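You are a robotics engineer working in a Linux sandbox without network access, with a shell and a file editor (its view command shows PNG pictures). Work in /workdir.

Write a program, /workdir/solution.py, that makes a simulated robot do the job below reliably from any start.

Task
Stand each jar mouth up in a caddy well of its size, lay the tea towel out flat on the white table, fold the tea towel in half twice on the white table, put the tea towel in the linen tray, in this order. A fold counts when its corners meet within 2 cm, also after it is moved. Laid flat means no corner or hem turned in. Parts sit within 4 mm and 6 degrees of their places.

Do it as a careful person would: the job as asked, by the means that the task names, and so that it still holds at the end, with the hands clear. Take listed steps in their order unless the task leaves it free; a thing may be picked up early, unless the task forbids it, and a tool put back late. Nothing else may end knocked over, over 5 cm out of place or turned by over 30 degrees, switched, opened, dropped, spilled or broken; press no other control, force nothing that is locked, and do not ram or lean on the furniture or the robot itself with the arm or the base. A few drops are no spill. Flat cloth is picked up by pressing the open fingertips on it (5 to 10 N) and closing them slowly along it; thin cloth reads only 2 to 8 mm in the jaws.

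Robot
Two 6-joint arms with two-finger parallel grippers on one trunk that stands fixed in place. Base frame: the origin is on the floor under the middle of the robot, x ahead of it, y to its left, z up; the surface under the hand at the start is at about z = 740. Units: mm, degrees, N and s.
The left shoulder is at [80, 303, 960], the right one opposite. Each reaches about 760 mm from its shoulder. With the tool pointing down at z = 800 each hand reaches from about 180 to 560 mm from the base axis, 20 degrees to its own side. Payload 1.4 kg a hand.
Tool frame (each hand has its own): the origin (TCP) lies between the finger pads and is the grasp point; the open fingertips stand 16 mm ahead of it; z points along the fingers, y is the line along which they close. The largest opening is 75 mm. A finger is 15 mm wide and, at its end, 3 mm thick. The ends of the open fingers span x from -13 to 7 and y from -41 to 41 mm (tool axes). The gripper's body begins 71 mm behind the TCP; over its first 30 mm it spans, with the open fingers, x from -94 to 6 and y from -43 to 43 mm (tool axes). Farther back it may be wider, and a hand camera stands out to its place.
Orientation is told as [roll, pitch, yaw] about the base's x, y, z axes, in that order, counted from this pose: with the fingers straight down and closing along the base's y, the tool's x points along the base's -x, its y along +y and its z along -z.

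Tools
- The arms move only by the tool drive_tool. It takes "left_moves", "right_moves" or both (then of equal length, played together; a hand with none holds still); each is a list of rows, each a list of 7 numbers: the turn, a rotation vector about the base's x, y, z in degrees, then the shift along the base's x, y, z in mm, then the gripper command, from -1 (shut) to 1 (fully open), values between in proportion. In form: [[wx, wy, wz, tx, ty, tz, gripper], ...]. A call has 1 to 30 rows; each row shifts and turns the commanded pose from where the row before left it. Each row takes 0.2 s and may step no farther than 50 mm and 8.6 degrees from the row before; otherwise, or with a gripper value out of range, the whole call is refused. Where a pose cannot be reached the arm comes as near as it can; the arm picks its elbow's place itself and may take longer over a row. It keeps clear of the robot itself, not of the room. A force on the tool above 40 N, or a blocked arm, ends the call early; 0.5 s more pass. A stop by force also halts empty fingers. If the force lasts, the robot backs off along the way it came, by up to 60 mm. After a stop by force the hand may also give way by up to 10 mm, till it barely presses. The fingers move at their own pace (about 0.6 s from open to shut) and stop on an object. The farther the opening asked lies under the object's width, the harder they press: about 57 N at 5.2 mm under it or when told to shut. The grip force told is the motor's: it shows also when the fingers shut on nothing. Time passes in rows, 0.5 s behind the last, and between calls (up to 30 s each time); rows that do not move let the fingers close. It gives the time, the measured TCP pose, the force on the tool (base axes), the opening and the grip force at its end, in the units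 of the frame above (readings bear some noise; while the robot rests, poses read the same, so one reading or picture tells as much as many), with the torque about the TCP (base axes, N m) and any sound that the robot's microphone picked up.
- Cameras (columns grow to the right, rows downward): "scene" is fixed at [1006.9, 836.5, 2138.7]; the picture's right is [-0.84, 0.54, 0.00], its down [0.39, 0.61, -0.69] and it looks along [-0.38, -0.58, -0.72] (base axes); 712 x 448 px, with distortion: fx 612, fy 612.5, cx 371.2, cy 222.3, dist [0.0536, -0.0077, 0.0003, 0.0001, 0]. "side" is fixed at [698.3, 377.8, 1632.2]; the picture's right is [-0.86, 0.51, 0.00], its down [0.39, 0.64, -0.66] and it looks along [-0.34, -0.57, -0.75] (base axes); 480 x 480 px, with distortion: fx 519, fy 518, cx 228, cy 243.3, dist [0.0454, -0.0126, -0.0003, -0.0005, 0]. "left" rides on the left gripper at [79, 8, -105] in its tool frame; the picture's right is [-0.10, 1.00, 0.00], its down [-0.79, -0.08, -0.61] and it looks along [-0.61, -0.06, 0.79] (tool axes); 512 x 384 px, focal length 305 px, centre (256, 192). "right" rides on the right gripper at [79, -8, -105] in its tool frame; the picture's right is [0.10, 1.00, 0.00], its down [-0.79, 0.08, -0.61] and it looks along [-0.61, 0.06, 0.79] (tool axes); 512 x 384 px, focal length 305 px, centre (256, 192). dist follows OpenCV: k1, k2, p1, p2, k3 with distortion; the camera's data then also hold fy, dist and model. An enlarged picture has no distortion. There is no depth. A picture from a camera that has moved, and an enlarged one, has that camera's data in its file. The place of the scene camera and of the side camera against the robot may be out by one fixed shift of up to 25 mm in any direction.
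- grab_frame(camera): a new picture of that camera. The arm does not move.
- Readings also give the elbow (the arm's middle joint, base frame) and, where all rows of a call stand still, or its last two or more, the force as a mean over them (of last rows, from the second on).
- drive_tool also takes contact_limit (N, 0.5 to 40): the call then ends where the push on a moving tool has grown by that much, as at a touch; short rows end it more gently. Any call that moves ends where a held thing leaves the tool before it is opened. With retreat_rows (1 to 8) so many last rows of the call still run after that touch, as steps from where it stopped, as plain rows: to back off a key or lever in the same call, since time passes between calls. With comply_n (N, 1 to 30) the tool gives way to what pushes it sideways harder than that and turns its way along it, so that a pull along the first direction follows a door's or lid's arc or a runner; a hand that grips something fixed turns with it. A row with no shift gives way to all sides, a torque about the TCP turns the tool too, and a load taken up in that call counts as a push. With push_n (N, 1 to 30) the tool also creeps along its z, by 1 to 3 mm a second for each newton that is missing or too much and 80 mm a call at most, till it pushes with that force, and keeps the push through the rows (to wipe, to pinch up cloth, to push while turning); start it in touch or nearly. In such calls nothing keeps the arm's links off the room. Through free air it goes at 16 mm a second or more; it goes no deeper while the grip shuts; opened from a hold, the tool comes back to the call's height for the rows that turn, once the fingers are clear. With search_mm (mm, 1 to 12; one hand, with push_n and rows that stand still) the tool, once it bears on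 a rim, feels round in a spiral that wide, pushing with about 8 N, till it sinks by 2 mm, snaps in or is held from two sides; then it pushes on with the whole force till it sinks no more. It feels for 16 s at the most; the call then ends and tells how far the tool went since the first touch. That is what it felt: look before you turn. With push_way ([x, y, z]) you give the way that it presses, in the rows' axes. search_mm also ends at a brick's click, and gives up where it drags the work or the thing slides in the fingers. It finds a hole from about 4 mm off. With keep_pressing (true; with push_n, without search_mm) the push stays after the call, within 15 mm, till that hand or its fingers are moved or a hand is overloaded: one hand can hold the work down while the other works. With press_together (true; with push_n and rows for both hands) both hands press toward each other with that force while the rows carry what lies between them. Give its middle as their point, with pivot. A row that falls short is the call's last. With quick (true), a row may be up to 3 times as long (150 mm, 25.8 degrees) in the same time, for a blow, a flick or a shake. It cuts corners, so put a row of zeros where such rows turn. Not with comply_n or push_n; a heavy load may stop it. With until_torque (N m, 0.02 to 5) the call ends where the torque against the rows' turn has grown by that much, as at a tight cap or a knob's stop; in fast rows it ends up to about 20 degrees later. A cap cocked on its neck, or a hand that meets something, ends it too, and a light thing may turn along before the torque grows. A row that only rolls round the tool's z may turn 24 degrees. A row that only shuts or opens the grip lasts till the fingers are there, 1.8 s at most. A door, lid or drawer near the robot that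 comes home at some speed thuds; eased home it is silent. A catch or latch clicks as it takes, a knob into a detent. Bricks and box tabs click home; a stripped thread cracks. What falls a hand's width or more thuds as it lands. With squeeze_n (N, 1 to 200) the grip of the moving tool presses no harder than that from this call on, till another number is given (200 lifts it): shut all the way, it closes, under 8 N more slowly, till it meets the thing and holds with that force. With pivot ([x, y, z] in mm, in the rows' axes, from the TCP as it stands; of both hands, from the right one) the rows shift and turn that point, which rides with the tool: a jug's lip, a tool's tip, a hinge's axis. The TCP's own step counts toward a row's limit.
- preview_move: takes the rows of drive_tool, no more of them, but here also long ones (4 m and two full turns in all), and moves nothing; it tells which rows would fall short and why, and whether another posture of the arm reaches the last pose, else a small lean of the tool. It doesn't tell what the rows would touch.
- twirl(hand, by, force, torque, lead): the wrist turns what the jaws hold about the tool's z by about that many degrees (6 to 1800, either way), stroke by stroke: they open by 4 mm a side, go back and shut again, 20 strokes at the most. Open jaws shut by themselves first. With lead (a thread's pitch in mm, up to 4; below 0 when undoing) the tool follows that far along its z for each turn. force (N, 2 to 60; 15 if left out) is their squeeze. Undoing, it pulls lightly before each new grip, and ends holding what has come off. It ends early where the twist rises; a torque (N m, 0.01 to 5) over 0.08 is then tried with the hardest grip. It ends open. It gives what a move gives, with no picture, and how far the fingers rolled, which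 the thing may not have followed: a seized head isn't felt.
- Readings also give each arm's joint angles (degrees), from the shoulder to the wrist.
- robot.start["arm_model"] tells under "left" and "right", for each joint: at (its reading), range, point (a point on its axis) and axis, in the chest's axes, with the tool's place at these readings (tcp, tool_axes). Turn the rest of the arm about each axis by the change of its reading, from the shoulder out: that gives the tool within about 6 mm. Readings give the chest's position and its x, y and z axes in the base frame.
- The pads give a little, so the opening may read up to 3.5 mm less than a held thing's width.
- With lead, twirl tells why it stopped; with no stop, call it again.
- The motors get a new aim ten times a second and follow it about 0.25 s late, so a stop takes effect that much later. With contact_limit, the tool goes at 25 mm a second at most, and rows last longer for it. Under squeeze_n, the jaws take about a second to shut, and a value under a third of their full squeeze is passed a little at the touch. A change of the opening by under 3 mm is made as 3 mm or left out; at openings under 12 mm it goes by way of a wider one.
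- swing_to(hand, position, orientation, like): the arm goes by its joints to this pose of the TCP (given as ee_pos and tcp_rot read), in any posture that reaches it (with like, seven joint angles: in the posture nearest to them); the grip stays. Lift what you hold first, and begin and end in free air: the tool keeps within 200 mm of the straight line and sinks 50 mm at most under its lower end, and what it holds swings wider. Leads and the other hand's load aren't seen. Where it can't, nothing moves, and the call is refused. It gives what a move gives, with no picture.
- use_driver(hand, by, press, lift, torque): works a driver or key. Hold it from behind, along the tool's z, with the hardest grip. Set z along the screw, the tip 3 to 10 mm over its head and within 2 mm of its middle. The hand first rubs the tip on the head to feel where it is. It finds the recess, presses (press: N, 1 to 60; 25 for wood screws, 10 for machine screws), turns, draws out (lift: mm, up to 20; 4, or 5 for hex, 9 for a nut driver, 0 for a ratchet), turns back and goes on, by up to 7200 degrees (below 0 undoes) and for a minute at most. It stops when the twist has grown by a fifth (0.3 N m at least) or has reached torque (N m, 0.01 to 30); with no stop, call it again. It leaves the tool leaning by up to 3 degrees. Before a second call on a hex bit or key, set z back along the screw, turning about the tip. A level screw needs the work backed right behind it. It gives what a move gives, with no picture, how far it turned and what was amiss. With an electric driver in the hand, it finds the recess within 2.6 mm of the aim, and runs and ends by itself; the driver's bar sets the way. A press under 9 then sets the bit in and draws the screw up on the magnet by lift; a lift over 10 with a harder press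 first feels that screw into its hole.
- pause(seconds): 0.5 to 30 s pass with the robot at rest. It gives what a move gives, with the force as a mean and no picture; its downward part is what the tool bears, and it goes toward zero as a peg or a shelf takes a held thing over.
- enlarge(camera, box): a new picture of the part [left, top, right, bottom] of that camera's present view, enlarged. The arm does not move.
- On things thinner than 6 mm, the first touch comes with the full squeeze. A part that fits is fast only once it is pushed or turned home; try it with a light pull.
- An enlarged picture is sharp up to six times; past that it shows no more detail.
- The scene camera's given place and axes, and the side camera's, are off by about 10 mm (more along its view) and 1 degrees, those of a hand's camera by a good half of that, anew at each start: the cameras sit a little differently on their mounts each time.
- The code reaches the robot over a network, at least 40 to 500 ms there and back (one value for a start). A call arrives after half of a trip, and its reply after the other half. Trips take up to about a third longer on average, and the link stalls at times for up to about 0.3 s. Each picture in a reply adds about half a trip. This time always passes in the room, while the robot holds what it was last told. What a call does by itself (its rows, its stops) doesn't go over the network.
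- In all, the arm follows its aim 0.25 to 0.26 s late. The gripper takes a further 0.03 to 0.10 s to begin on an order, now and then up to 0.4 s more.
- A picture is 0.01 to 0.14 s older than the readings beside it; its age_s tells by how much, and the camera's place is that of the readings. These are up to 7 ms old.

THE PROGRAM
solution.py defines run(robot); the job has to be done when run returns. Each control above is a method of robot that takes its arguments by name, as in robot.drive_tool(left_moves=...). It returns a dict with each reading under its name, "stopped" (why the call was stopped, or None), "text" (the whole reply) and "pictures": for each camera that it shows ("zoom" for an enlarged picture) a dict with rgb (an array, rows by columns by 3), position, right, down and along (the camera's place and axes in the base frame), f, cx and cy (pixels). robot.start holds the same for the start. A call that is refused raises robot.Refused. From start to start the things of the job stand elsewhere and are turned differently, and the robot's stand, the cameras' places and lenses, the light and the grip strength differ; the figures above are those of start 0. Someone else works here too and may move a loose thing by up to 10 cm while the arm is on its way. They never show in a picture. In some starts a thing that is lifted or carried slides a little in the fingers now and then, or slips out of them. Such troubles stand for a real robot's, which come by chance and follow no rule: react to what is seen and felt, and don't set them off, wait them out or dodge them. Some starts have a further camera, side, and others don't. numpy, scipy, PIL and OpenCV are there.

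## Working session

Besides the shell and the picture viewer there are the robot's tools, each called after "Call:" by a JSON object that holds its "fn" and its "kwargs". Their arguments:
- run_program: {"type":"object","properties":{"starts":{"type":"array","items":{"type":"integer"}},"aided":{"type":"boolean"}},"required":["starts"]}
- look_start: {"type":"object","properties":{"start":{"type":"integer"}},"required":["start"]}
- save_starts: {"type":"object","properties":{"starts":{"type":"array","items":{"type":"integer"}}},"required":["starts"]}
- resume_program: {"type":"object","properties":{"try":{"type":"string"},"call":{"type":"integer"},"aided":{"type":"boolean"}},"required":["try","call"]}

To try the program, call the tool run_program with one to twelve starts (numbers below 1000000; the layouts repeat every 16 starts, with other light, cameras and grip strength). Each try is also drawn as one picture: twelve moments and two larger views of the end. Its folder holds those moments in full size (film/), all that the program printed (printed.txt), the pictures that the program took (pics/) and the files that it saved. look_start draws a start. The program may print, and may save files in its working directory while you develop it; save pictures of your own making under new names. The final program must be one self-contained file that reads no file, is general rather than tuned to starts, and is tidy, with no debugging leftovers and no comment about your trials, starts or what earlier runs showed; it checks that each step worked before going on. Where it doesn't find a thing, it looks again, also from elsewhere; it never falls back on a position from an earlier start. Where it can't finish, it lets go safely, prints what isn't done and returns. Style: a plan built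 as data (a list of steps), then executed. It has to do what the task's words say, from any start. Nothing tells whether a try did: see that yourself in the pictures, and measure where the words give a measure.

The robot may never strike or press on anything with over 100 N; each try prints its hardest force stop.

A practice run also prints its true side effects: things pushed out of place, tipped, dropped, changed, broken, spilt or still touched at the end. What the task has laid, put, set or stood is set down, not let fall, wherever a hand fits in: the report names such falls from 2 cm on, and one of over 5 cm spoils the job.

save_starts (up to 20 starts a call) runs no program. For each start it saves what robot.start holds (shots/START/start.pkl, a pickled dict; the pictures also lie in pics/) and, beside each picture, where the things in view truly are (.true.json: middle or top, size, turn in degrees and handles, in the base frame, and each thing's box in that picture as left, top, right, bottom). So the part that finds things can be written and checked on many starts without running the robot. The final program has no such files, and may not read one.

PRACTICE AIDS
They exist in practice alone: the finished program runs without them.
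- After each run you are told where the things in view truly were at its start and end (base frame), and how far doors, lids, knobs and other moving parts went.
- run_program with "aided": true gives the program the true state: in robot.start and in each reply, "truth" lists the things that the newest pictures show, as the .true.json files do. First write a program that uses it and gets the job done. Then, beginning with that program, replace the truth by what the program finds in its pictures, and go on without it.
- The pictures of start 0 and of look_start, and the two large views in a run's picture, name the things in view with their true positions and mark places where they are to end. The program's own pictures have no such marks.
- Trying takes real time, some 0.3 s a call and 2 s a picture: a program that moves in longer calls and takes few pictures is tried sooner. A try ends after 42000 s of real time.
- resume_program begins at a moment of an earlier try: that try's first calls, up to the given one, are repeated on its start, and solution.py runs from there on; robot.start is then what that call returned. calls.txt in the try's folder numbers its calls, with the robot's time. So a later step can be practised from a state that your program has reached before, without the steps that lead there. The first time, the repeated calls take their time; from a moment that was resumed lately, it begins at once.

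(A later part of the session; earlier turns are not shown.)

```bash
cd /workdir; cat > dev/t91.py <<'E'
# fold 2 in towel axes: corners (far bottom, far top, near bottom, near top) at each stage
import re,glob,sys,numpy as np
def corners(l):
    m=re.findall(r'\[\[-?\d+, -?\d+, -?\d+\](?:, \[-?\d+, -?\d+, -?\d+\]){3}\]',l)
    return np.array(eval(m[0]),float) if m else None
for run in sys.argv[1:]:
  for d in sorted(glob.glob(f'/workdir/runs/{run}_*')):
    last=None; on=False
    for l in open(d+'/out.txt'):
        c=corners(l)
        if 'HAUL Doubling' in l and last is not None:
            on=True; order=np.argsort(-last[:,0]); far=sorted(order[:2],key=lambda k:last[k,2]); near=[3-far[0],3-far[1]]
            if set(near)!=set(order[2:]): near=sorted(order[2:],key=lambda k:last[k,2])
            near=[k for k in ({0:3,1:2,2:1,3:0}[far[0]],{0:3,1:2,2:1,3:0}[far[1]])]
            a=last[far].mean(0)-last[near].mean(0); a[2]=0; a/=np.linalg.norm(a)
            P=np.array([[float(x) for x in re.findall(r'-?\d+',s)] for s in re.split(r' [lr] ',l.split('turn')[1])[1:]])
            i=np.array([-a[1],a[0],0]); i*=np.sign(i[:2]@(P[1,:2]-P[0,:2])); o=last.mean(0)*[1,1,0]; ids=list(far)+near; R=np.array([a,i,[0,0,1]])
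            print(d.split('/')[-1],l.split('] ',1)[1].strip()[5:90],'ids',[int(k) for k in ids]); show=lambda n,c:print('   %-6s'%n,' '.join('%4d %3d %2d |'%tuple(p) for p in ((c-o)@R.T)[ids].round())); show('start',last); n=0
        elif on and c is not None:
            name=l.split('] ',1)[1].split()[0]
            if name=='carry': continue
            if name=='done' and n:
                w=(P[:,2:].mean(0)-c[:,:2].mean(0)); line=P[1,2:]-P[0,2:]; line/=np.linalg.norm(line); f=np.array([-line[1],line[0]]); f*=np.sign(f@w); Q=np.array([[*-f,0],[*line,0],[0,0,1]])
                print('   final ',' '.join('%4d %3d %2d |'%tuple(p) for p in ((c-c.mean(0)*[1,1,0])@Q.T)[ids].round()),'(outward, inward)',re.search(r'\]\] (\[[\d, ]+\])',l)[1]); on=False
            else: show(name,c); n+=name=='done'
        if 'haul TROUBLE' in l and on: print('   ',l.strip()[:90]); on=False
        if c is not None and ' done ' in l: last=c
E
python3 dev/t91.py 092 076 091; grep -h -A12 "HAUL Doubling" runs/075*/out.txt runs/074*/out.txt | cut -c1-260 | head -40
```

```text
092_start69 Doubling HOOK c19.4 gap31 turn-5 r [480 -56]>[573 -79] l [454  56]>[555  51] ids [3, 2, 0, 1]
   start   147   2 11 |  151  -2 16 | -150   0  1 | -148   0  3 |
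   pinch   140  -3 11 |  144  -5 16 | -145  26  9 | -130  10 26 |
   clamp   141  -4 10 |  144  -7 15 | -158  -8 11 | -111  21 52 |
   done    141  -4 10 |  144  -7 15 | -159  -7 12 | -135  53 21 |
   pinch   141   8 11 |  139  11 16 | -161  -6  5 | -154 -11  1 |
   final   -44  27  3 |  -48 -70  1 |  106  83  5 |  -14 -40  1 | (outward, inward) [173, 97, 161, 46, 218, 73]
092_start69 Doubling HOOK c21.9 gap51 turn6 l [466 -65]>[537  36] r [ 438 -183]>[ 519 -102] ids [2, 3, 1, 0]
   start   156 -10  1 |  137  10  1 | -134 -10 18 | -159  10  1 |
   pinch   155 -13  1 |  136   8  1 | -144  18 21 | -156  14 21 |
   clamp   143 -15  1 |  130   4  1 | -136  12 55 | -148   9 53 |
   done    143 -15  1 |  130   4  1 | -120 -23  2 | -148 -16  1 |
   pinch   142   6  6 |  128  13  1 | -135 -16  3 | -160  -4  1 |
   final    -7 -12  1 |  -11   1 15 |   -5   8 27 |   23   3 24 | (outward, inward) [28, 19, 35, 33, 40, 16]
092_start70 Doubling HOOK c18.9 gap47 turn8 r [504 -11]>[566 -75] l [504  97]>[548  49] ids [0, 1, 3, 2]
   start   138  -1  1 |  144   1  2 | -134  20  1 | -148 -20 20 |
   pinch   142   1  1 |  149   3  1 | -120  15  6 | -144  14 23 |
   clamp   143   3  1 |  130  -4  1 | -132   6 34 | -143  11 60 |
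   done    143   3  1 |  130  -4  1 | -135 -16  1 | -150 -34 16 |
   pinch   151  29  1 |  140  25  2 | -135  -8  1 | -152 -24 10 |
   final    17 -10  5 |   -5 -14  2 |   -9  23  4 |   -2   1 16 | (outward, inward) [22, 26, 42, 20, 24, 37]
076_start33 Doubling HOOK c20.1 gap47 turn4 l [479  53]>[566  65] r [456 -59]>[548 -74] ids [2, 3, 1, 0]
   start   160  -4  1 |  147   4 11 | -142   3  1 | -165  -3  2 |
   pinch   145 -13  1 |  132  -5 11 | -137  30  2 | -160  27 41 |
   done    146 -11  1 |  131  -4 12 | -143  -4  1 | -162 -28 17 |
   pinch   148  12  1 |  135  17 11 | -139  -2  1 | -160 -17 16 |
   final    18  -8  3 |    3  -3  1 |  -18  21  4 |   -4  -9 26 | (outward, inward) [40, 16, 27, 47, 32, 33]
076_start34 Doubling HOOK c18.6 gap49 turn0 l [492  31]>[571  76] r [476 -84]>[553 -60] ids [2, 3, 1, 0]
   start   156   4  1 |  153  -4  5 | -154   5  1 | -155  -5  6 |
   pinch   145  -2  1 |  144  -9  4 | -138  16  1 | -156  27  9 |
   done    145  -2  1 |  142  -9  3 | -154  -5  1 | -150   4  5 |
   pinch   144  27  1 |  141  25  3 | -154   2  1 | -144  11  9 |
   final     6  -4  2 |   -7  -2  1 |   16  13  3 |  -15  -7 11 | (outward, inward) [39, 12, 14, 20, 23, 28]
076_start37 Doubling HOOK c23.0 gap45 turn5 l [457 -90]>[531  11] r [ 432 -200]>[ 513 -123] ids [0, 1, 3, 2]
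   start   158   2  1 |  136  -2 10 | -133   7  6 | -161  -7  1 |
   pinch   155   0  1 |  135  -5  8 | -132  29  9 | -155  21  9 |
   done    147  -6  1 |  122 -10  8 | -142  11 11 | -157   1  8 |
   pinch   153   5  1 |  124   5  8 | -141  13  8 | -158   8  7 |
   final    24 -15 12 |  -23 -17  1 |  -12  23 12 |   11   9 13 | (outward, inward) [48, 26, 51, 44, 26, 42]
076_start38 Doubling HOOK c19.0 gap47 turn8 l [488 -25]>[571  77] r [ 457 -136]>[553 -58] ids [3, 2, 0, 1]
   start   149  -8 13 |  159   8 15 | -159  -1  5 | -149   1  5 |
   pinch   142 -15 11 |  150   2 14 | -147  26 13 | -139  26 14 |
   done    130 -18 12 |  141  -2 13 | -151 -17  6 | -144   0 20 |
    [518 1124s r2049 c101] haul TROUBLE the fingers do not catch the towel
076_start38 Doubling HOOK c17.4 gap45 turn11 l [477 -22]>[571  81] r [ 442 -129]>[553 -62] ids [3, 2, 0, 1]
   start   136  -8 12 |  147   8 13 | -145  -8  6 | -138   8 20 |
   pinch   139  -2 11 |  147  14 13 | -150  34 16 | -146  35 32 |
   done    126  -6 12 |  135   9 13 | -138 -28  1 | -129 -23 13 |
   pinch   125  10 15 |  131  25 16 | -136 -28  1 | -133 -20 10 |
   final    -7 -10  3 |  -10  -5  1 |   20   3  1 |   -4  12  9 | (outward, inward) [27, 6, 30, 21, 31, 24]
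076_start40 Doubling HOOK c17.3 gap42 turn11 l [467 -25]>[570  69] r [ 432 -131]>[552 -63] ids [2, 3, 1, 0]
   start   144  -5  1 |  133   5 19 | -109  36  1 | -168 -36  7 |
   pinch   144  -5  1 |  112  -8 19 | -106  33  1 | -159  -2 26 |
   done    150  -1  1 |  104  -9 16 |  -94  44  1 | -183 -10 10 |
   pinch   147  21  1 |  106   8 15 |  -92  49  1 | -186   3 12 |
   final   -24  42  1 |  -33 -102  4 |   23 112 19 |   34 -53 13 | (outward, inward) [166, 145, 83, 86, 113, 222]
076_start47 Doubling HOOK c21.4 gap43 turn9 l [440 -79]>[569  75] r [ 402 -204]>[551 -66] ids [0, 1, 3, 2]
   start   155 -18  1 |  145  18  4 | -150 -15  1 | -150  15 11 |
    [404 1039s r1617 c123] haul TROUBLE a move fell short: right hand out of reach, approached
076_start47 Doubling HOOK c21.6 gap45 turn9 l [440 -79]>[569  75] r [ 404 -204]>[551 -67] ids [0, 1, 3, 2]
   start   155 -18  1 |  145  18  4 | -150 -15  1 | -150  15 11 |
   pinch   142 -27  1 |  138  14  3 | -158  17  7 | -149  20 24 |
   done    134 -27  1 |  133  14  3 | -138 -12  1 | -151  11 23 |
   pinch   137 -19  1 |  127  28  3 | -142 -10  1 | -140  28 34 |
   final   -17 -44  5 |   -5  27  2 |    2 -21  2 |   20  38 16 | (outward, inward) [72, 65, 29, 31, 91, 49]
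076_start47 Doubling HOOK c19.6 gap43 turn11 l [460 -57]>[570  69] r [ 424 -161]>[552 -61] ids [2, 3, 1, 0]
   start   151   9  8 |  147  -9 18 | -147   1 22 | -151  -1 14 |
   pinch   152  11  7 |  148  -9 18 | -144  21 40 | -151  18 26 |
   done    148   9  6 |  137 -10 22 | -148  -9 30 | -151 -28  5 |
   pinch   143  37  6 |  140  13 20 | -152   1 25 | -151 -28  3 |
   final    18   1  2 |   13   6  1 |  -10  13 35 |  -21 -20 26 | (outward, inward) [36, 6, 50, 44, 51, 41]
[8 801s r16 c7] HAUL Doubling HOOK c19.8 gap38 turn-3 r [442 -62]>[562 -78] l [422  55]>[544  66]
[11 816s r27 c8] sight ('right', array([ 7., -1.]), 'true corners', [[3.0, 6.0], [5.0, 13.0]])
[11 816s r27 c8] HAUL Hooking HOOK c6.6 gap32 turn59 r [ 370 -150]>[442 -62] l [304 -52]>[308 -68]
[17 827s r36 c8] sight ('left', array([10.,  4.]), 'true corners', [[3.0, 6.0], [5.0, 13.0]])
[23 838s r64 c8] pinch ([[0, 23, 6]], [('r', 45.6, 0), ('l', 7.0, 38)], [[298, -59, 7], [300, -60, 12], [605, -83, 6], [610, -73, 1]], [5, 11, 312, 305, 307, 310])
[33 864s r152 c8] done [[305, -104, 1], [302, -111, 3], [600, -84, 4], [605, -76, 1]] [8, 10, 301, 299, 296, 305] [('r', 2.3, 60), ('l', 64.4, 0)] 
[35 868s r165 c9] sight ('left', array([-3., -8.]), 'true corners', [[6.0, -6.0], [10.0, 1.0]])
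[44 884s r234 c9] pinch ([[10, 0, 15]], [('r', 2.3, 60), ('l', 2.0, 60)], [[304, -104, 1], [299, -104, 1], [598, -66, 3], [604, -62, 2]], [5, 7, 304, 302, 297, 308])
[49 902s r321 c9] carry ([[0, 6, 5], [3, -4, 1]], [('r', 2.3, 60), ('l', 2.0, 60)], [[464, -127, 2], [471, -123, 5], [469, -131, 2], [453, -118, 1]], [9, 21, 14, 9, 6, 19])
[53 915s r382 c9] done [[466, -125, 1], [467, -122, 4], [474, -129, 2], [456, -118, 1]] [4, 21, 12, 10, 9, 12]  ('local', [[0, -1, -1], [2, 1, 2], [5, -9, 0], [-6, 9, -1]])
[59 923s r390 c10] SAVED t059 after call 59
[59 923s r390 c10] see_towel ('t059', 'area 0.23 seen 1.00 rag 11', 'sides', array([203., 126., 193., 158.]), 'true', [4, 21, 12, 10, 9, 12], array([1., 4., 2., 1.]), 'err', array([10., 12.,  4., 22.]), 0.26)
[66 933s r400 c12] HAUL Slide WIDE_TOUCH c13.6 gap999 turn107 l [499 -17]>[582 175]
```

```bash
cd /workdir; for s in 69 70 75 79; do echo == $s; grep -h -B6 -A9 "HAUL Haul MIDDLE" runs/092_start$s/out.txt | grep -v "SAVED\|resync\|STEP\|single_layer" | sed 's/array(//g; s/np.float64//g' | cut -c1-250; done
```

```text
== 69
[489 1225s r2010 c142] HAUL Haul MIDDLE c2.6 gap22 turn1 r [ 451 -117]>[ 558 -158] l [456 157]>[558 131]
[495 1252s r2032 c144] sight ('right', [ 3., -1.]), 'true corners', [[7.0, 3.0], [3.0, 308.0]])
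[496 1252s r2032 c144] sight ('left', [-2., -3.]), 'true corners', [[3.0, 2.0], [7.0, 307.0]])
[505 1275s r2098 c144] pinch ([[-2, 0, 8], [-2, 2, 7]], [('r', 2.4, 56), ('l', 2.7, 15)], [[636, 173, 4], [290, 182, 1], [274, -131, 1], [624, -141, 1]], [346, 350, 314, 314, 473, 464])
[508 1286s r2135 c144] carry ([[-3, 0, 1], [-1, -4, 2]], [('r', 2.4, 56), ('l', 2.7, 15)], [[393, 147, 1], [394, 145, 3], [384, -168, 11], [389, -167, 9]], [3, 5, 314, 313, 315, 312])
[511 1292s r2151 c144] done [[393, 147, 1], [394, 145, 3], [383, -167, 12], [390, -165, 10]] [3, 8, 312, 312, 314, 310]  
[517 1302s r2161 c145] see_towel ('t517', 'area 0.49 seen 1.00 rag 12', 'sides', [189., 317., 192., 309.]), 'true', [3, 8, 312, 312, 314, 310], [ 1.,  3., 12., 10.]), 'err', [13., 13.,  0.,  7.]), 0.5)
[520 1313s r2169 c145] ledges 4@12 1@12 at [ 374. -170.] top [7. 2.] true c3[16, 5] c2[9, 3]
[524 1325s r2178 c146] ledges 1@16 -0@12 at [383. 147.] top [5. 0.] true c0[10, 0] c1[11, 2]
--
[807 2145s r3844 c246] see_towel ('t807', 'area 0.99 seen 1.00 rag 13', 'sides', [309., 391., 304., 388.]), 'true', [380, 385, 300, 298, 494, 476], [ 1., 21.,  1., 14.]), 'err', [11., 15.,  3., 16.]), 0.98)
[820 2181s r3879 c255] HAUL Haul MIDDLE c1.5 gap49 turn-3 r [ 490 -175]>[ 559 -158] l [477  94]>[559 131]
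[825 2199s r3894 c256] sight ('right', [1., 0.]), 'true corners', [[1.0, -5.0], [3.0, 294.0]])
[826 2199s r3894 c256] sight ('left', [-5., -0.]), 'true corners', [[3.0, 12.0], [1.0, 312.0]])
[835 2222s r3972 c256] pinch ([[-2, -4, 10], [-3, 1, 4]], [('r', 2.6, 22), ('l', 2.6, 18)], [[648, -206, 3], [322, -198, 20], [305, 104, 1], [651, 97, 15]], [326, 346, 303, 303, 461, 443])
[839 2236s r4027 c256] carry ([[2, 1, 3], [1, -1, 3]], [('r', 2.6, 21), ('l', 2.6, 19)], [[408, -179, 1], [390, -156, 19], [397, 141, 1], [417, 120, 1]], [34, 29, 299, 298, 320, 278])
[842 2242s r4041 c256] done [[407, -179, 1], [390, -156, 19], [397, 142, 1], [417, 120, 1]] [34, 30, 299, 299, 321, 278]  
[848 2251s r4050 c258] see_towel ('t848', 'area 0.49 seen 1.00 rag 12', 'sides', [198., 320., 188., 301.]), 'true', [34, 30, 299, 299, 321, 278], [ 1., 19.,  1.,  1.]), 'err', [34.,  9.,  3., 32.]), 0.51)
[851 2262s r4057 c258] ledges 3@28 12@28 at [ 374. -176.] top [ 7. 13.] true c0[33, -1] c1[15, 21]
[854 2272s r4065 c258] ledges -0@12 -0@12 at [396. 145.] top [ 1. -1.] true c2[1, 4] c3[22, 25]
== 70
[319 720s r1302 c75] HAUL Haul MIDDLE c1.0 gap59 turn2 r [ 450 -118]>[ 552 -141] l [461 156]>[552 154]
[325 746s r1323 c76] sight ('right', [-0., -1.]), 'true corners', [[2.0, 1.0], [-3.0, 307.0]])
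[326 746s r1323 c76] sight ('left', [-4., -1.]), 'true corners', [[-3.0, 5.0], [2.0, 311.0]])
[335 768s r1394 c77] pinch ([[-1, 0, 7], [-3, 0, 7]], [('r', 2.7, 14), ('l', 2.7, 17)], [[629, -148, 3], [279, -134, 1], [290, 180, 8], [643, 164, 3]], [350, 353, 312, 314, 471, 470])
[338 778s r1437 c77] carry ([[-2, 1, 0], [-4, -4, 2]], [('r', 2.7, 14), ('l', 2.7, 17)], [[379, -150, 1], [378, -156, 3], [384, 157, 22], [417, 135, 1]], [6, 45, 287, 313, 307, 293])
[341 784s r1451 c77] done [[379, -150, 1], [378, -156, 3], [384, 156, 23], [417, 135, 1]] [6, 45, 287, 312, 306, 293]  
[347 792s r1459 c78] see_towel ('t347', 'area 0.48 seen 1.00 rag 15', 'sides', [189., 306., 197., 311.]), 'true', [6, 45, 287, 312, 306, 293], [ 1.,  3., 23.,  1.]), 'err', [ 7.,  1.,  7., 45.]), 0.5)
[350 803s r1466 c78] ledges -0@12 -0@12 at [ 379. -154.] top [0. 0.] true c0[0, 4] c1[-1, -2]
[354 814s r1474 c78] ledges -0@12 2@12 at [376. 158.] top [6. 2.] true c3[39, 25] c2[8, 3]
== 75
[356 830s r1558 c88] see_towel ('t356', 'area 0.97 seen 1.00 rag 13', 'sides', [382., 307., 383., 306.]), 'true', [393, 384, 312, 304, 510, 480], [3., 6., 5., 1.]), 'err', [13.,  4.,  4.,  4.]), 0.99)
[365 847s r1579 c96] HAUL Haul MIDDLE c3.0 gap88 turn3 r [477  90]>[537  73] l [538 353]>[588 361]
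[370 868s r1595 c97] sight ('right', [ 1., -3.]), 'true corners', [[8.0, 7.0], [-5.0, 318.0]])
[371 868s r1596 c97] sight ('left', [-1., -1.]), 'true corners', [[-5.0, -12.0], [8.0, 300.0]])
[380 888s r1670 c97] pinch ([[6, 2, 7], [0, 0, 5]], [('r', 2.1, 52), ('l', 2.8, 7)], [[723, 344, 1], [376, 410, 4], [304, 106, 1], [651, 39, 1]], [353, 354, 313, 312, 482, 462])
[383 898s r1710 c97] carry ([[-5, 4, -1], [0, -3, 0]], [('r', 2.1, 52), ('l', 2.8, 6)], [[434, 410, 1], [427, 403, 4], [362, 98, 4], [383, 99, 5]], [10, 21, 315, 312, 320, 307])
[386 904s r1725 c97] done [[434, 410, 1], [427, 403, 4], [362, 98, 4], [383, 99, 5]] [10, 21, 315, 312, 320, 307]  
[391 914s r1734 c98] see_towel ('t391', 'area 0.52 seen 1.00 rag 10', 'sides', [204., 317., 193., 314.]), 'true', [10, 21, 315, 312, 320, 307], [1., 4., 4., 5.]), 'err', [12.,  6.,  1., 20.]), 0.51)
[394 922s r1740 c98] ledges -0@12 1@12 at [359.  92.] top [-0.  1.] true c2[2, 6] c3[22, 12]
[396 925s r1743 c98] ledges -0@12 -0@12 at [413. 409.] top [10.  1.] true c0[20, -5] c1[15, 3]
== 79
```

```bash
cd /workdir; cat dev/t60.py; cat dev/t89.py; cat dev/lg.py; cat src/45_room.py
```

```text
from t57 import *
def tell(st):
    r=st.room; print('table',r.table.place.round(2),'tray',r.tray.place.round(2),'caddy',r.caddy.place.round(2))
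def whole(path,m,f):
    st,known=pickle.load(open('/workdir/runs/'+path,'rb')); print(path); tell(st)
    for j in st.room.jars:
        if j.well is None: j.well=st.room.free_wells[0]
    st.room.move_caddy(st.room.caddy.place.copy())
    print('  halve'); h,t=chain(st,T(m,f*DEG,194,155),halvings,halving_cost,(194,155))
    if not h: return
    way=unit(at_height(sum(p.sweep for p in h.pulls.values()),0.)); m=np.mean([p.track[-1] for p in h.pulls.values()],0)-77*way
    print('  double'); h,t=chain(st,T(m,bearing(way),95,155),doublings,doubling_cost,(95,155))
    if not h: return
    way=unit(at_height(h.pulls[h.arms[1]].sweep,0.)); m=np.mean([p.track[-1] for p in h.pulls.values()],0)-58*way
    print('  tow'); chain(st,T(m,bearing(t.closed)+h.turn,96,78),towings,towing_cost,(96,78))
cases={'a':[('026_start1/t325.pk',[430,0],0),('026_start13/step1.pk',[430,-150],45),('026_start27/step0.pk',[430,100],90)],
'b':[('019_start0/step0.pk',[430,-100],45),('026_start3/step1.pk',[430,0],90),('026_start28/step1.pk',[430,0],90),('026_start10/step1.pk',[430,0],0)]}
for c in cases[sys.argv[1]]:
    try: whole(*c)
    except Exception as e:
        import traceback; print(traceback.format_exc()[-600:])
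import sys; sys.path.insert(0,'/workdir/dev')
import sol,pickle,numpy as np,time
from sol import *
st,_=pickle.load(open(sys.argv[1],'rb'))
R=st.room; print(R.table.place, R.caddy.place, R.tray.place)
for x,y in ((420,0),(460,0)):
  for yaw in (0,30,45,60,75,90,105,120,135,150):
    ax=turn_about(2,yaw*DEG); c=np.array([x,y,TABLE_Z])+np.array([[1,1,0],[-1,1,0],[-1,-1,0],[1,-1,0]])*[194,155,0]@ax.T
    ob=Oblong(c,np.array([ax[:,0]+ax[:,1]])/1.41); t=time.time()
    opts=sorted(halvings(st,ob)); h=best_haul(st,opts[:10],enough=2)
    gap=R.open_table(rectangle_outline(ob.half,0,40,None,0).points@ob.axes.T+ob.middle).min()
    print(x,y,'long side at',yaw,'gap %.0f'%gap,'opt %.0f'%opts[0].cost,('c%.1f turn %.0f'%(h.cost,h.turn/DEG),[(p.arm.name[0],p.track[0,:2].astype(int).tolist(),p.track[-1,:2].astype(int).tolist()) for p in h.pulls.values()]) if h else None,'%.0fs'%(time.time()-t),flush=True)
import pickle,cv2,numpy as np,glob,sys
sys.path.insert(0,'/workdir/dev')
np.set_printoptions(precision=2,suppress=True,linewidth=200)
def load(run,decode=True):
    out=[]
    with open(f'/workdir/runs/{run}/log.pk','rb') as f:
        while True:
            try: n,k,r=pickle.load(f)
            except EOFError: break
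            if decode:
                for p in r['pictures'].values(): p['rgb']=cv2.imdecode(p['rgb'],1)
            out.append((n,k,r))
    return out
def state(run):
    import sol
    S=pickle.load(open(f'/workdir/runs/{run}/state.pk','rb'))
    for vs in S[1:]:
        for v in vs:
            if not hasattr(v,'filled'): v.filled=(v.rgb.max(2)>0).astype(np.uint8) if not v.camera.arm else np.ones(v.rgb.shape[:2],np.uint8)
            v.refresh()
    return S
def to_mine(st,n):
    """rigid map truth->my frame from the caddy"""
    import truth,sol
    c=truth.things(n%16)[0]; T=sol.Landmark.caddy([*c['centre'][:2],np.radians(c['yaw']+90)])
    a=sol.bearing(st.room.caddy.middle)-sol.bearing(T.middle); R=sol.turn_about(2,a); d=st.room.caddy.middle-R@T.middle
    return lambda p:R@np.array(p,float)+d, a
ALL=[0,1,2,3,4,5,6,8,10,11,13,15]
def logviews(run,st):
    """all pictures of a run as Views under st's calibration"""
    import sol
    out={}
    for i,(n,k,r) in enumerate(load(run)):
        if 'left_ee_pos' in r:
            for a in st.arms:
                old=a.read; a.take(r); a.sense=np.where(abs(a.read-old)>0.002,np.sign(a.read-old),a.sense)
        if n in('grab_frame','enlarge'): out[i]=sol.View(st.cameras[k['camera']],list(r['pictures'].values())[0],st.arms); out[i].truth=r.get('truth')
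    return out
# ---------------------------------------------------------------------------------------- the room

SAFE_RADIUS, SAFE_HEIGHT = 490.0, TABLE_Z + 105


class Room:
    """What is known to stand around the robot."""

    def __init__(self):
        self.table = self.tray = self.caddy = self.jars = None
        self.towel = np.zeros((0, 2))

    @property
    def free_wells(self):
        return [well for well in range(len(WELL_PLACES)) if all(jar.well != well for jar in self.jars)]

    def move_caddy(self, place):
        self.caddy.place[:] = place
        for jar in self.jars:
            if jar.well is not None:
                jar.foot = well_foot(self.caddy, jar.well)

    def from_towel(self, points):
        """Level distance from points to the towel, as it was last seen."""
        return KDTree(self.towel).query(points[..., :2])[0]

    def floor(self, point):
        """The height at which things lie there."""
        return TRAY_FLOOR if self.tray.outside(point) < 0 else TABLE_Z

    def open_table(self, points):
        """How far the bare table reaches round points on it."""
        return np.min([self.free_space(points), self.tray.outside(points), -self.table.outside(points)], axis=0)

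    def before_wall(self, points):
        """How far points lie short of the wall, which runs along the table's far edge."""
        away = self.table.axes[:, 1] * np.sign(self.table.axes[:, 1] @ self.table.middle)
        return TABLE_HALF[1] - (points - self.table.middle) @ away

    def free_space(self, points, ignore=()):
        """Distance from points to the nearest thing, the table's top aside."""
        height = points[..., 2]
        beside = abs(points[..., :2] - TRUNK_MIDDLE) - TRUNK_HALF
        gaps = [outside_prism(outside_prism(beside[..., 0], beside[..., 1]),
                              np.maximum(height - TRUNK_TOP, TRUNK_BOTTOM - height)),
                norm(points[..., :2] - MAST_PLACE) - MAST_RADIUS - 30]
        if self.table:
            gaps.append(self.before_wall(points))
        if self.caddy and self.caddy not in ignore:
            gaps.append(outside_prism(self.caddy.outside(points), height - CADDY_TOP))
        if self.tray:
            gaps.append(outside_prism(abs(self.tray.outside(points) + 2) - 2, height - TRAY_TOP))
        if self.jars is None:
            gaps.append(height - SAFE_HEIGHT)
        for jar in self.jars or ():
            if jar not in ignore:
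                gaps.append(jar.distance(points))
        return np.min(gaps, axis=0)

    def clearance(self, arm, joints, opening=FULL_OPENING, ignore=(), lift=0.0):
        """Distance from an arm to the nearest thing.

        The fingertips may touch the table, and count as higher by `lift` against all else.
        """
        centres, radii = arm.balls(joints, opening)
        over_table = centres[..., 2] - TABLE_Z + np.where(radii < 6, 25, 0)
        gaps = np.minimum(self.free_space(centres + np.outer(radii < 9, lift * UP), ignore), over_table)
        if not self.table:
            gaps = np.minimum(gaps, SAFE_RADIUS - norm((centres - arm.base)[..., :2]))
        return np.minimum((gaps - radii).min(axis=-1), arm.own_gap(centres, radii))


def gap_between(arm, joints, other, other_joints, openings=(FULL_OPENING, FULL_OPENING)):
    """Distance between the two arms, as they are or, if that is less, as the robot reads them."""
    return np.minimum(*(ball_gap(*arm.balls(joints - share * arm.offset, openings[0]),
                                 *other.balls(other_joints - share * other.offset, openings[1])) for share in (0, 1)))


def ball_gap(mine, my_radii, theirs, their_radii):
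    squares = ((mine ** 2).sum(-1)[..., :, None] + (theirs ** 2).sum(-1)[..., None, :]
               - 2 * mine @ np.swapaxes(theirs, -1, -2))
    sway = LIMB_SWAY * (np.arange(len(my_radii)) >= HAND_COUNT)
    return (np.sqrt(np.maximum(squares, 0)) - (my_radii + sway)[:, None] - their_radii - sway).min(axis=(-1, -2))
```

```bash
cd /workdir; cat > dev/t92.py <<'E'
import sys,glob; sys.path.insert(0,'/workdir/dev')
import sol,pickle,numpy as np
from sol import *
seen=set()
for d in sorted(glob.glob('/workdir/runs/09[12]_*')+glob.glob('/workdir/runs/076_*'),reverse=True):
    n=int(d.split('start')[1])
    if n%16 in seen: continue
    try: st,_=pickle.load(open(d+'/step1.pk','rb'))
    except Exception as e: continue
    seen.add(n%16); R=st.room; f=lambda L:'%4.0f %4.0f %4.0f'%(*L.place[:2],L.place[2]/DEG)
    print(n%16,d.split('/')[-1],'table',f(R.table),'| tray',f(R.tray),'| caddy',f(R.caddy))
E
python3 dev/t92.py | sort -n; cat src/10_arm.py | sed -n 1,200p
```

```text
0 076_start32 table  316 -369   45 | tray   16 -526  137 | caddy  521  -18  -47
1 092_start65 table  545  -25   91 | tray  448 -352    2 | caddy  552  410  -17
2 092_start66 table  494  -31   91 | tray  398 -355    0 | caddy  382  344  185
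3 092_start67 table  547  -19   92 | tray  456 -346    4 | caddy  443  371  178
4 092_start68 table  544  -82   90 | tray  444 -406    0 | caddy  453  304   -0
5 092_start69 table  494 -154   88 | tray  382 -473  177 | caddy  446  274  -14
6 092_start70 table  495  -73   92 | tray  406 -400    2 | caddy  441  352 -151
7 092_start71 table  494  -72   92 | tray  401 -399    2 | caddy  343  393   24
8 092_start72 table  493  -75   92 | tray  403 -402    2 | caddy  406  362  -14
9 092_start73 table  440  -41   89 | tray  332 -361    0 | caddy  345  375  -10
10 091_start58 table  497  -13   93 | tray  412 -339    2 | caddy  356  422   41
11 092_start75 table  547  249   88 | tray  431  -71    0 | caddy  437  705  -13
12 091_start60 table  435  -28   90 | tray  335 -356    0 | caddy  439  404 -141
13 092_start77 table  330 -424   41 | tray   21 -564  131 | caddy  588  -93  -61
15 092_start79 table  394 -134   91 | tray  294 -462    0 | caddy  315  339  141
# --------------------------------------------------------------------------------------------- arm

SHOULDER_OUT, UPPER_ARM, FOREARM, WRIST_LINK = 20.0, 264.0, 252.25, 74.0
FOREARM_BEND = 13.76 * DEG
WRIST_TO_TCP = np.array([44.0, 0.0, 166.4])
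JOINT_LOW = np.array([-146, -86, 24, -87, -87, -117]) * DEG
JOINT_HIGH = np.array([146, 116, 172, 87, 87, 117]) * DEG
JOINT_RESERVE = np.array([6, 5, 7, 3, 5, 3]) * DEG
LEAST_WRIST_OUT = 80.0
STIFFNESS = np.array([80.0, 80.0, 80.0, 10.0, 10.0, 10.0])  # N m per radian of lag
FRICTION_LAG = np.array([0.35, 0.75, 0.5, 0.8, 0.8, 0.85]) * DEG
FRICTION_PER_LOAD = np.array([0, 0.05, 0.08, 0, 0, 0]) * DEG
GEAR_PLAY = np.array([0.19, 0.04, 0.05, 0.08, 0.06, 0.05]) * DEG
SAG_PER_LOAD = np.array([0, 0.05, 0.05, 0.45, 0.45, 0]) * DEG
FULL_OPENING = 75.0
FINGERTIP = np.array([0.0, 0.0, 16.0])
CAMERA_MOUNT = {
    "left": (np.array([79.3, 7.9, -104.7]), from_rotvec(np.array([-28.45, -31.37, 91.73]) * DEG)),
    "right": (np.array([79.3, -7.9, -104.7]), from_rotvec(np.array([-30.55, -27.72, 81.1]) * DEG)),
}

# Balls (x, y, z, radius; tool axes) that cover the hand. A finger's y counts from its pad.
FINGER_BALLS = np.array([
    [-1, 1.5, 13, 3], [4, 2, 6, 3], [-11, 2, 5, 3], [2, 4, -12, 5], [-20, 4, -13, 5],
    [-1, 8, -34, 8], [-36, 8, -33, 8], [-6, 12, -58, 13], [-42, 12, -57, 13], [-80, 12, -61, 13]])
HAND_BALLS = np.array([
    [-20, -22, -85, 28], [-20, 22, -85, 28], [-68, -22, -85, 28], [-68, 22, -85, 28],
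    [-50, 0, -122, 42], [-44, 0, -166, 36], [-44, 0, -205, 38],
    [88, 0, -117, 27], [52, 0, -126, 12], [18, 0, -136, 12]])
LIMB_RADII = np.array([46, 46, 46, 46, 46, 46, 46, 66, 52, 50, 46])
LIMB_SWAY = 8.0
FINGER_COUNT = 2 * len(FINGER_BALLS)
HAND_COUNT = FINGER_COUNT + len(HAND_BALLS)

TRUNK_MIDDLE, TRUNK_HALF = np.array([57.0, 0.0]), np.array([123.0, 463.0])
TRUNK_BOTTOM, TRUNK_TOP = 838.0, 892.0
MAST_PLACE, MAST_RADIUS = np.array([-40.0, 0.0]), 35.0


class Arm:
    """Kinematics of one arm, with what has been learnt of its joints and its camera.

    Joint angles are the true ones unless a name says `read`. The motors' readings differ from
    them by fixed offsets, by sag under gravity and by gear play.
    """

    def __init__(self, name, reading):
        self.name = name
        self.side = 1 if name == "left" else -1
        self.base = np.array([60.0, 300.0 * self.side, 960.0])
        self.offset = np.zeros(6)
        self.mount_error = np.zeros(6)
        self.sense = np.zeros(6)
        self.friction = np.ones(6)
        self.take(reading)
        self.aim = self.read.copy()
        self.opening = self.width

    def take(self, reading):
        position = np.array(reading[self.name + "_ee_pos"], float)
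        turn = Rotation.from_euler("xyz", reading[self.name + "_tcp_rot"], degrees=True)
        self.read = self.inverse(position, turn.as_matrix() @ attitude(0, 0))
        self.angles = list(reading[self.name + "_joint angles"])
        self.width = reading[self.name + "_width"]
        self.grip_force = reading[self.name + "_grip_force"]
        self.force = np.array(reading[self.name + "_ft_force"], float)

    @property
    def joints(self):
        return self.to_true(self.read, self.sense)

    @property
    def pose(self):
        return self.forward(self.joints)

    @property
    def tip(self):
        return self.tip_at(self.joints)

    def tip_at(self, q):
        position, tool = self.forward(q)
        return position + tool @ FINGERTIP

    def to_true(self, read, sense):
        return read + self.offset + SAG_PER_LOAD * self.gravity_load(read) - GEAR_PLAY * sense

    def to_read(self, joints, sense):
        return joints - self.offset - SAG_PER_LOAD * self.gravity_load(joints) + GEAR_PLAY * sense

    def dead_band(self, joints):
        """How far each joint trails its command while it moves."""
        return self.friction * (FRICTION_LAG + FRICTION_PER_LOAD * abs(self.gravity_load(joints)))

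    def chain(self, q):
        """A point on each joint's axis, those axes, and the tool's pose."""
        q = np.moveaxis(np.asarray(q, float), -1, 0)
        swivel = turn_about(2, q[0])
        out, across = swivel[..., 0], swivel[..., 1]

        def link(length, pitch):
            return length * (np.sin(pitch)[..., None] * out + np.cos(pitch)[..., None] * UP)

        shoulder = self.base + SHOULDER_OUT * out
        elbow = shoulder + link(UPPER_ARM, q[1])
        wrist = elbow + link(FOREARM, q[1] + q[2] - FOREARM_BEND)
        pitched = swivel @ turn_about(1, q[1] + q[2] + q[3])
        hub = wrist + WRIST_LINK * pitched[..., 2]
        tool = pitched @ turn_about(0, q[4]) @ turn_about(2, q[5])
        points = np.stack([self.base + 0 * out, shoulder, elbow, wrist, hub, hub], axis=-2)
        axes = np.stack([swivel[..., 2], across, across, across, pitched[..., 0], tool[..., 2]], -2)
        return points, axes, hub + tool @ WRIST_TO_TCP, tool

    def forward(self, q):
        return self.chain(q)[2:]

    def inverse(self, position, tool):
        """Joint angles for tool poses; the elbow comes out straight where they are too far."""
        hub = position - tool @ WRIST_TO_TCP - self.base
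        swivel = bearing(hub)
        local = turn_about(2, -swivel) @ tool
        pitch = np.arctan2(local[..., 0, 2], local[..., 2, 2]) % (2 * np.pi)
        out = norm(hub[..., :2]) - SHOULDER_OUT - WRIST_LINK * np.sin(pitch)
        up = hub[..., 2] - WRIST_LINK * np.cos(pitch)
        cosine = (out ** 2 + up ** 2 - UPPER_ARM ** 2 - FOREARM ** 2) / (2 * UPPER_ARM * FOREARM)
        bend = np.arccos(np.clip(cosine, -1, 1))
        shoulder = np.arctan2(out, up) - np.arctan2(
            FOREARM * np.sin(bend), UPPER_ARM + FOREARM * np.cos(bend))
        elbow = bend + FOREARM_BEND
        return np.stack([swivel, shoulder, elbow, pitch - shoulder - elbow,
                         np.arcsin(np.clip(-local[..., 1, 2], -1, 1)),
                         np.arctan2(local[..., 1, 0], local[..., 1, 1])], axis=-1)

    def reach_tip(self, tip, tool):
        """Joint angles that bring the point between the fingertips to `tip`."""
        return self.inverse(tip - tool @ FINGERTIP, tool)

    def shift_tip(self, q, shift):
        """Postures like q with the fingertips shifted; the hand leans over where the joints would run out."""
        leans = np.outer(np.arange(0, 40, 2), [1, -1]).reshape(-1, *[1] * q.ndim) * DEG
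        postures = self.reach_tip(self.tip_at(q) + shift, self.forward(q + leans * np.eye(6)[3])[1])
        slack = np.minimum(self.slack(postures), np.minimum(self.slack(q), 0) - DEG)
        return np.take_along_axis(postures, slack.argmax(axis=0)[None, ..., None], axis=0)[0]

    def slack(self, q):
        """The least angle that any joint has left of its working range; below 0 out of reach."""
        read = q - self.offset
        pitches = np.cumsum(read[..., 1:4], axis=-1) - [0, FOREARM_BEND, 0]
        wrist_out = SHOULDER_OUT + np.sin(pitches) @ [UPPER_ARM, FOREARM, WRIST_LINK]
        ranges = np.minimum(read - JOINT_LOW, JOINT_HIGH - read) - JOINT_RESERVE
        return np.minimum(ranges.min(axis=-1), (wrist_out - LEAST_WRIST_OUT) / UPPER_ARM)

    def jacobian(self, q, point):
        """How a point that rides on the tool shifts, and how the tool turns, with each joint."""
        points, axes, _, _ = self.chain(q)
        return np.vstack([np.cross(axes, point - points).T, axes.T])

    def gravity_load(self, q):
        """The torque of the arm's own weight on each joint, in N m."""
        points, axes, _, tool = self.chain(q)
        middles = (points[..., 1:4, :] + points[..., 2:5, :]) / 2
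        links = [(middles[..., 0, :], 1.5, 2), (middles[..., 1, :], 1.0, 3),
                 (middles[..., 2, :], 0.8, 4), (points[..., 4, :] + 70 * tool[..., 2], 0.8, 6)]
        load = np.zeros(np.shape(q))
        for middle, mass, carriers in links:
            moment = np.cross(middle[..., None, :] - points, -9.81e-3 * mass * UP)
            load[..., :carriers] += (moment * axes).sum(axis=-1)[..., :carriers]
        return load

    def camera_in_tool(self):
        place, axes = CAMERA_MOUNT[self.name]
        return place + self.mount_error[:3], from_rotvec(self.mount_error[3:]) @ axes

    def camera(self, q):
        position, tool = self.forward(q)
        place, axes = self.camera_in_tool()
        return position + tool @ place, tool @ axes

    def balls(self, q, opening):
        """Centres and radii of balls that cover the fingers, the hand and the arm, in this order."""
        points, axes, position, tool = self.chain(q)
        finger = FINGER_BALLS + [0, opening / 2, 0, 0]
        hand = np.vstack([finger, finger * [1, -1, 1, 1], HAND_BALLS])
        shoulder, elbow, wrist, hub = np.moveaxis(points[..., 1:5, :], -2, 0)
        crest = elbow + 55 * unit(np.cross(wrist - elbow, axes[..., 2, :]))
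        limb = [hub - 65 * axes[..., 4, :]]
        limb += [wrist + t * (crest - wrist) for t in np.linspace(0, 1, 6)]
        limb += [elbow + t * (shoulder - elbow) for t in np.linspace(0, 0.6, 4)]
        centres = position[..., None, :] + hand[:, :3] @ np.swapaxes(tool, -1, -2)
        return (np.concatenate([centres, np.stack(limb, axis=-2)], axis=-2),
                np.concatenate([hand[:, 3], LIMB_RADII]))

    def own_gap(self, centres, radii):
        """Distance from the hand to the arm's own shoulder."""
        return (norm(centres - self.base) - radii)[..., :HAND_COUNT].min(axis=-1) - 80
```

```bash
cd /workdir; cat src/20_rig.py src/50_station.py
```

```text
# ------------------------------------------------------------------------------------------ motion

ROW_SHIFT, ROW_TURN, ROWS_PER_CALL = 48.0, 8.3 * DEG, 30


def row_lengths(arm, joints):
    """The length of each step of a joint path, in rows at full speed."""
    position, tool = arm.forward(joints)
    turn = norm(to_rotvec(tool[1:] @ np.swapaxes(tool[:-1], 1, 2)))
    swing = abs(np.diff(joints, axis=0)).max(axis=1) / 1.3
    return np.maximum(norm(np.diff(position, axis=0)) / ROW_SHIFT, np.maximum(turn, swing) / ROW_TURN)


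def resample(values, stations, wanted):
    return np.stack([np.interp(wanted, stations, column) for column in np.transpose(values)], axis=1)


class Rig:
    """Moves the two arms along joint paths, making up for the friction of their soft joints."""

    def __init__(self, robot):
        self.robot = robot
        self.arms = [Arm(name, robot.start) for name in ("left", "right")]

    def other(self, arm):
        return self.arms[arm is self.arms[0]]

    def call(self, control, **arguments):
        try:
            reply = getattr(self.robot, control)(**arguments)
        except self.robot.Refused as refusal:
            raise Trouble(f"{control} was refused: {refusal}") from refusal
        if "left_ee_pos" in reply:
            for arm in self.arms:
                arm.take(reply)
        return reply

    def send(self, aims, openings=None, **options):
        """Commands, for each arm, a series of joint aims (as read), one row each, and perhaps of openings.

        Returns why the arms did not get through it, if they did not.
        """
        series = {}
        for arm, joints in aims.items():
            jaws = np.full(len(joints), arm.opening) if openings is None else openings
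            series[arm] = np.column_stack([[arm.aim, *np.clip(joints, JOINT_LOW, JOINT_HIGH)], [jaws[0], *jaws]])
        while True:
            lengths = np.max([row_lengths(arm, s[:, :6]) for arm, s in series.items()], axis=0)
            if lengths.max() <= 1:
                break
            steps = np.hstack([0] + [i + np.arange(1, n + 1) / n for i, n in enumerate(lengths // 1 + 1)])
            series = {arm: resample(s, np.arange(len(s)), steps) for arm, s in series.items()}
        for first in range(0, len(lengths), ROWS_PER_CALL):
            parts = {arm: s[first:first + ROWS_PER_CALL + 1] for arm, s in series.items()}
            reply = self.call("drive_tool", **options, **{arm.name + "_moves": self.rows(arm, part) for arm, part in parts.items()})
            for arm, part in parts.items():
                arm.aim, arm.opening = part[-1, :6], part[-1, 6]
            fault = reply["stopped"] or next((key for key in reply if "out of reach" in key), None)
            if fault:
                for arm in self.arms:
                    self.resync(arm)
                if "left the tool" in fault:
                    raise Slip("something slipped from the fingers")
                return fault
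        return None

    @staticmethod
    def rows(arm, series):
        position, tool = arm.forward(series[:, :6])
        turns = to_rotvec(tool[1:] @ np.swapaxes(tool[:-1], 1, 2)) / DEG
        grips = np.clip(2 * series[1:, 6] / FULL_OPENING - 1, -1, 1)
        return np.column_stack([turns, np.diff(position, axis=0), grips]).tolist()

    def follow(self, paths, speed=1.0, press=0.0, rest=1, sliding=False, opening=None):
        """Runs equally long joint paths together; `press` is a downward force and `opening` that of the jaws at their end."""
        paths = {arm: np.vstack([arm.joints, path]) for arm, path in paths.items()}
        lengths = np.max([row_lengths(arm, path) for arm, path in paths.items()], axis=0)
        stations = np.concatenate([[0], np.cumsum(lengths + 1e-6)])
        pace = np.concatenate([[0.6], np.ones(int(stations[-1] / (0.92 * speed))), [0.55, 0.2]])
        wanted = stations[-1] * np.cumsum(pace) / pace.sum()
        aims, steady = {}, {}
        for arm, path in paths.items():
            joints = resample(path, stations, wanted)
            senses = self.senses(path[0], joints, arm.sense)
            aim = arm.to_read(joints, senses) + senses * arm.dead_band(joints)
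            torque = arm.jacobian(joints[-1], arm.forward(joints[-1])[0])[2] * -press / 1000
            aims[arm] = np.vstack([aim + sliding * torque / STIFFNESS] + [aim[-1] + torque / STIFFNESS] * rest)
            arm.sense = senses[-1]
            steady[arm] = (joints[-1] - joints[max(len(joints) - 6, 0)]) * arm.sense > 3 * DEG
        shares = np.pad(wanted / wanted[-1], (1, rest), constant_values=(0, 1))[:-1]
        fault = self.send(aims, opening and arm.opening + shares * (opening - arm.opening))
        if fault and any(norm(arm.tip - arm.tip_at(path[-1])) > 35 for arm, path in paths.items()):
            raise Trouble(f"a move fell short: {fault}")
        if not (press or fault):
            for arm, moved in steady.items():
                ratio = (arm.aim - arm.read) * arm.sense / arm.dead_band(arm.read)
                arm.friction[moved] *= np.clip(ratio[moved], 0.6, 1.6) ** 0.2

    @staticmethod
    def senses(start, joints, sense):
        """The direction in which each joint is travelling at each point of a path."""
        farthest, senses = start, []
        for q in joints:
            sense = np.where(abs(q - farthest) > 0.08 * DEG, np.sign(q - farthest), sense)
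            farthest = np.where((q - farthest) * sense > 0, q, farthest)
            senses.append(sense)
        return np.array(senses)

    def settle(self, goals, within=1.0, point=FINGERTIP, tries=4):
        """Nudges sticking joints till a point on each tool is that near to where it should be."""
        for _ in range(tries):
            aims = {}
            for arm, goal in goals.items():
                (position, tool), (wanted, axes) = arm.pose, arm.forward(goal)
                error = goal - arm.joints
                near = norm(position + tool @ point - wanted - axes @ point) < within
                if near and abs(error).max() < within * 0.8 * DEG:
                    continue
                moving = abs(error) > 0.07 * DEG
                sense = np.where(moving, np.sign(error), arm.sense)
                reversal = (sense - arm.sense) * (0.85 * arm.dead_band(goal) + GEAR_PLAY)
                aims[arm] = [arm.aim + moving * error + reversal] * 2
                arm.sense = sense
            if not aims:
                return
            self.send(aims)

    def set_jaws(self, openings, **options):
        for arm, opening in openings.items():
            arm.opening = opening
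        self.send({arm: [arm.aim] * 2 for arm in openings}, **options)

    def resync(self, arm):
        """Makes the command known again after a call that has shifted it by itself."""
        position, tool = arm.forward(arm.read)
        angles = Rotation.from_matrix(tool @ attitude(0, 0).T).as_euler("xyz", degrees=True)
        arm.aim, arm.sense = arm.read.copy(), np.zeros(6)
        self.call("swing_to", hand=arm.name, position=position.tolist(), orientation=angles.tolist(),
                  like=arm.angles)

    def wait(self, seconds):
        self.call("pause", seconds=seconds)


# -------------------------------------------------------------------------- getting about, looking

FOLDED = np.array([0, -35, 115, 75, 0, 0]) * DEG


class Station:
    """The robot at its table: safe travel, pictures and the calibration."""

    def __init__(self, robot):
        self.rig, self.random = Rig(robot), np.random.default_rng(0)
        self.arms = self.rig.arms
        hands = {arm.name: arm for arm in self.arms}
        self.cameras = {name: Camera(name, picture, hands.get(name))
                        for name, picture in robot.start["pictures"].items()}
        self.forget()

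    def forget(self):
        """Drops all that has been learnt of the room and the cameras."""
        self.room = Room()
        self.fixed = [camera for camera in self.cameras.values() if not camera.arm]
        self.calibration = Calibration(self.arms, self.cameras.values())

    def clearance(self, arm, joints, opening=FULL_OPENING, ignore=()):
        """Distance from an arm to the room and to the other arm as it stands."""
        other = self.rig.other(arm)
        return np.minimum(self.room.clearance(arm, joints, opening, ignore),
                          gap_between(arm, joints, other, other.joints, (opening, other.width)) - 5)

    def route(self, arm, goal, ignore=()):
        """A joint path to the goal that keeps clear, by way of raised postures if need be."""
        start, opening = arm.joints, max(arm.opening, arm.width)
        ends = self.clearance(arm, np.array([start, goal]), opening, ignore)

        def detours(q):
            position, tool = arm.forward(q)
            poses = [position + 50 * UP, position + 110 * UP, position - 70 * tool[:, 2] + 40 * UP]
            postures = [q] + [arm.inverse(p, tool) for p in poses]
            postures += [q + np.array([swivel * arm.side, -lift, 0, 0, 0, 0]) * DEG
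                         for swivel, lift in ((0, 15), (0, 30), (10, 3), (25, 0), (25, 20), (-25, 10))]
            postures += [np.append(q[0] + swivel * arm.side * DEG, FOLDED[1:]) for swivel in (0, 35)]
            return [p for p in postures if p is q or arm.slack(p) > 0]

        def length(vias):
            return abs(np.diff([start, *vias, goal], axis=0)).max(axis=1).sum()

        narrow = None
        for vias in sorted(itertools.product(detours(start), detours(goal)), key=length):
            legs = zip((start, *vias), (*vias, goal))
            path = np.vstack([np.linspace(a, b, int(abs(b - a).max() / (2.5 * DEG)) + 2) for a, b in legs])
            way = np.concatenate([[0], np.cumsum(norm(np.diff(arm.forward(path)[0], axis=0)))])
            needed = np.minimum(22, np.minimum(ends[0] + 0.1 * way, ends[1] + 0.1 * (way[-1] - way)) - 3)
            gaps = self.clearance(arm, path, opening, ignore)
            if (gaps > needed).all():
                return path
            if narrow is None and (gaps > np.minimum(needed - 3, 10)).all():
                narrow = path
        if narrow is None:
            raise Trouble(f"the {arm.name} arm has no clear way")
        return narrow

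    def travel(self, arm, goal, ignore=(), speed=1.0, rest=1):
        if abs(goal - arm.joints).max() > 1.5 * DEG:
            self.rig.follow({arm: self.route(arm, goal, ignore)}, speed, rest=rest)

    def visit(self, arm, postures):
        """Travels to the first of some postures to which there is a clear way; returns its number."""
        for number, posture in enumerate(postures[:6]):
            try:
                path = self.route(arm, posture)
            except Trouble:
                continue
            if abs(posture - arm.joints).max() > 1.5 * DEG:
                self.rig.follow({arm: path}, rest=2)
            return number
        raise Trouble(f"the {arm.name} arm has no clear way")

    def park(self, *arms, showing=np.zeros((0, 3))):
        """Folds arms away, each where it hides least of some points from the fixed cameras."""
        waiting = list(arms or self.arms)
        for number, arm in enumerate(waiting):
            postures = FOLDED + np.outer([55, 90, 125, 20], [arm.side * DEG, 0, 0, 0, 0, 0])
            centres, radii = arm.balls(postures, arm.width)
            cost = 0.03 * abs(postures - arm.joints).max(axis=1) + [0, 0.03, 0.06, 0.06]
            for camera in self.fixed if len(showing) else ():
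                eye = camera.pose()[0]
                beside = norm(np.cross(centres[:, :, None] - eye, unit(showing - eye)))
                cost += (beside < radii[:, None] + 15).any(axis=1).mean(axis=1)
            try:
                self.visit(arm, postures[np.argsort(cost + 9 * (self.clearance(arm, postures) < 25))])
            except Trouble:
                if number:
                    raise
                waiting += [self.rig.other(arm), arm]

    def let_go(self, *arms):
        """Opens hands and lifts those that are low off whatever is under them."""
        for arm in arms or self.arms:
            if arm.opening < FULL_OPENING:
                self.rig.set_jaws({arm: min(max(arm.width + 18, 45), FULL_OPENING)})
            position, tool = arm.pose
            path = arm.inverse(np.linspace(position, at_height(position, SAFE_HEIGHT + 45), 12), tool)
            path = path[np.minimum.accumulate(arm.slack(path)) > min(arm.slack(arm.joints), 0) - 2 * DEG]
            if position[2] < SAFE_HEIGHT + 35:
                self.rig.follow({arm: path}, speed=0.4)
            arm.opening = FULL_OPENING

    def look(self, camera, around=None):
        """A new view; with points `around`, enlarged to what holds them, or None if they are out of sight."""
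        if around is not None:
            pixels = camera.pixels(around, camera.pose())
            low, high = (np.clip(edge, 0, camera.size).astype(int) for edge in (pixels.min(0), pixels.max(0)))
            if (high - low).min() < 12:
                return None
            if (camera.size / (high - low)).min() > 1.3:
                reply = self.rig.call("enlarge", camera=camera.name, box=[*low.tolist(), *high.tolist()])
                return View(camera, reply["pictures"]["zoom"], self.arms)
        return View(camera, self.rig.call("grab_frame", camera=camera.name)["pictures"][camera.name], self.arms)

    def watch(self, around):
        """Views of some points from the fixed cameras."""
        return [view for view in (self.look(camera, around) for camera in self.fixed) if view]

    def viewpoints(self, arm, points, weights=1.0, margin=15):
        """Clear postures that show much of some points, and how steeply they show each (0: not at all)."""
        camera = self.cameras[arm.name]
        joints = self.random.uniform([-1.1, -0.9, 0.7, 0, -0.6, -1.75], [1.1, 1.2, 2.6, 1.45, 0.6, 1.75], (12000, 6))
        joints[:, 0] += bearing(points.mean(axis=0) - arm.base)
        joints = joints[arm.slack(joints) > 0]
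        eyes, axes = arm.camera(joints)
        seen = camera.clear_of_fingers(points, (eyes, axes), margin)
        best = np.argsort(-(seen * weights).sum(axis=1), kind="stable")[:500]
        best = best[self.clearance(arm, joints[best]) > 28]
        sight = unit(eyes[best, None] - points)
        steepness = seen[best] * sight[..., 2]
        for z in (TRUNK_BOTTOM, TRUNK_TOP):
            crossing = points + sight * (z - points[:, 2:]) / np.maximum(sight[..., 2:], 1e-3)
            steepness *= (abs(crossing[..., :2] - TRUNK_MIDDLE) > TRUNK_HALF).any(axis=-1) | (eyes[best, 2:] < z)
        return joints[best], steepness

    def overlook(self, arms, points, enlarged=False):
        """Views, one for each arm listed, that together show as much of some points as can be."""
        views, times_seen = [], np.zeros(len(points))
        for arm in arms:
            weights = 1 / (1 + 3 * times_seen) ** 2
            joints, steepness = self.viewpoints(arm, points, weights)
            if not steepness.any():
                continue
            gain = np.sqrt(steepness) @ weights * (1 - 0.03 * abs(joints - arm.joints).max(axis=1))
            order = np.argsort(-gain)
            times_seen += steepness[order[self.visit(arm, joints[order])]]
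            views.append(self.look(self.cameras[arm.name], surroundings(points, 30) if enlarged else None))
        return [view for view in views if view]


def surroundings(points, margin, rise=0.0):
    """The corners of boxes around points, for choosing what to enlarge."""
    steps = np.array(list(itertools.product((-margin, margin), (-margin, margin), (0, rise))))
    return (np.reshape(points, (-1, 1, 3)) + steps).reshape(-1, 3)
```

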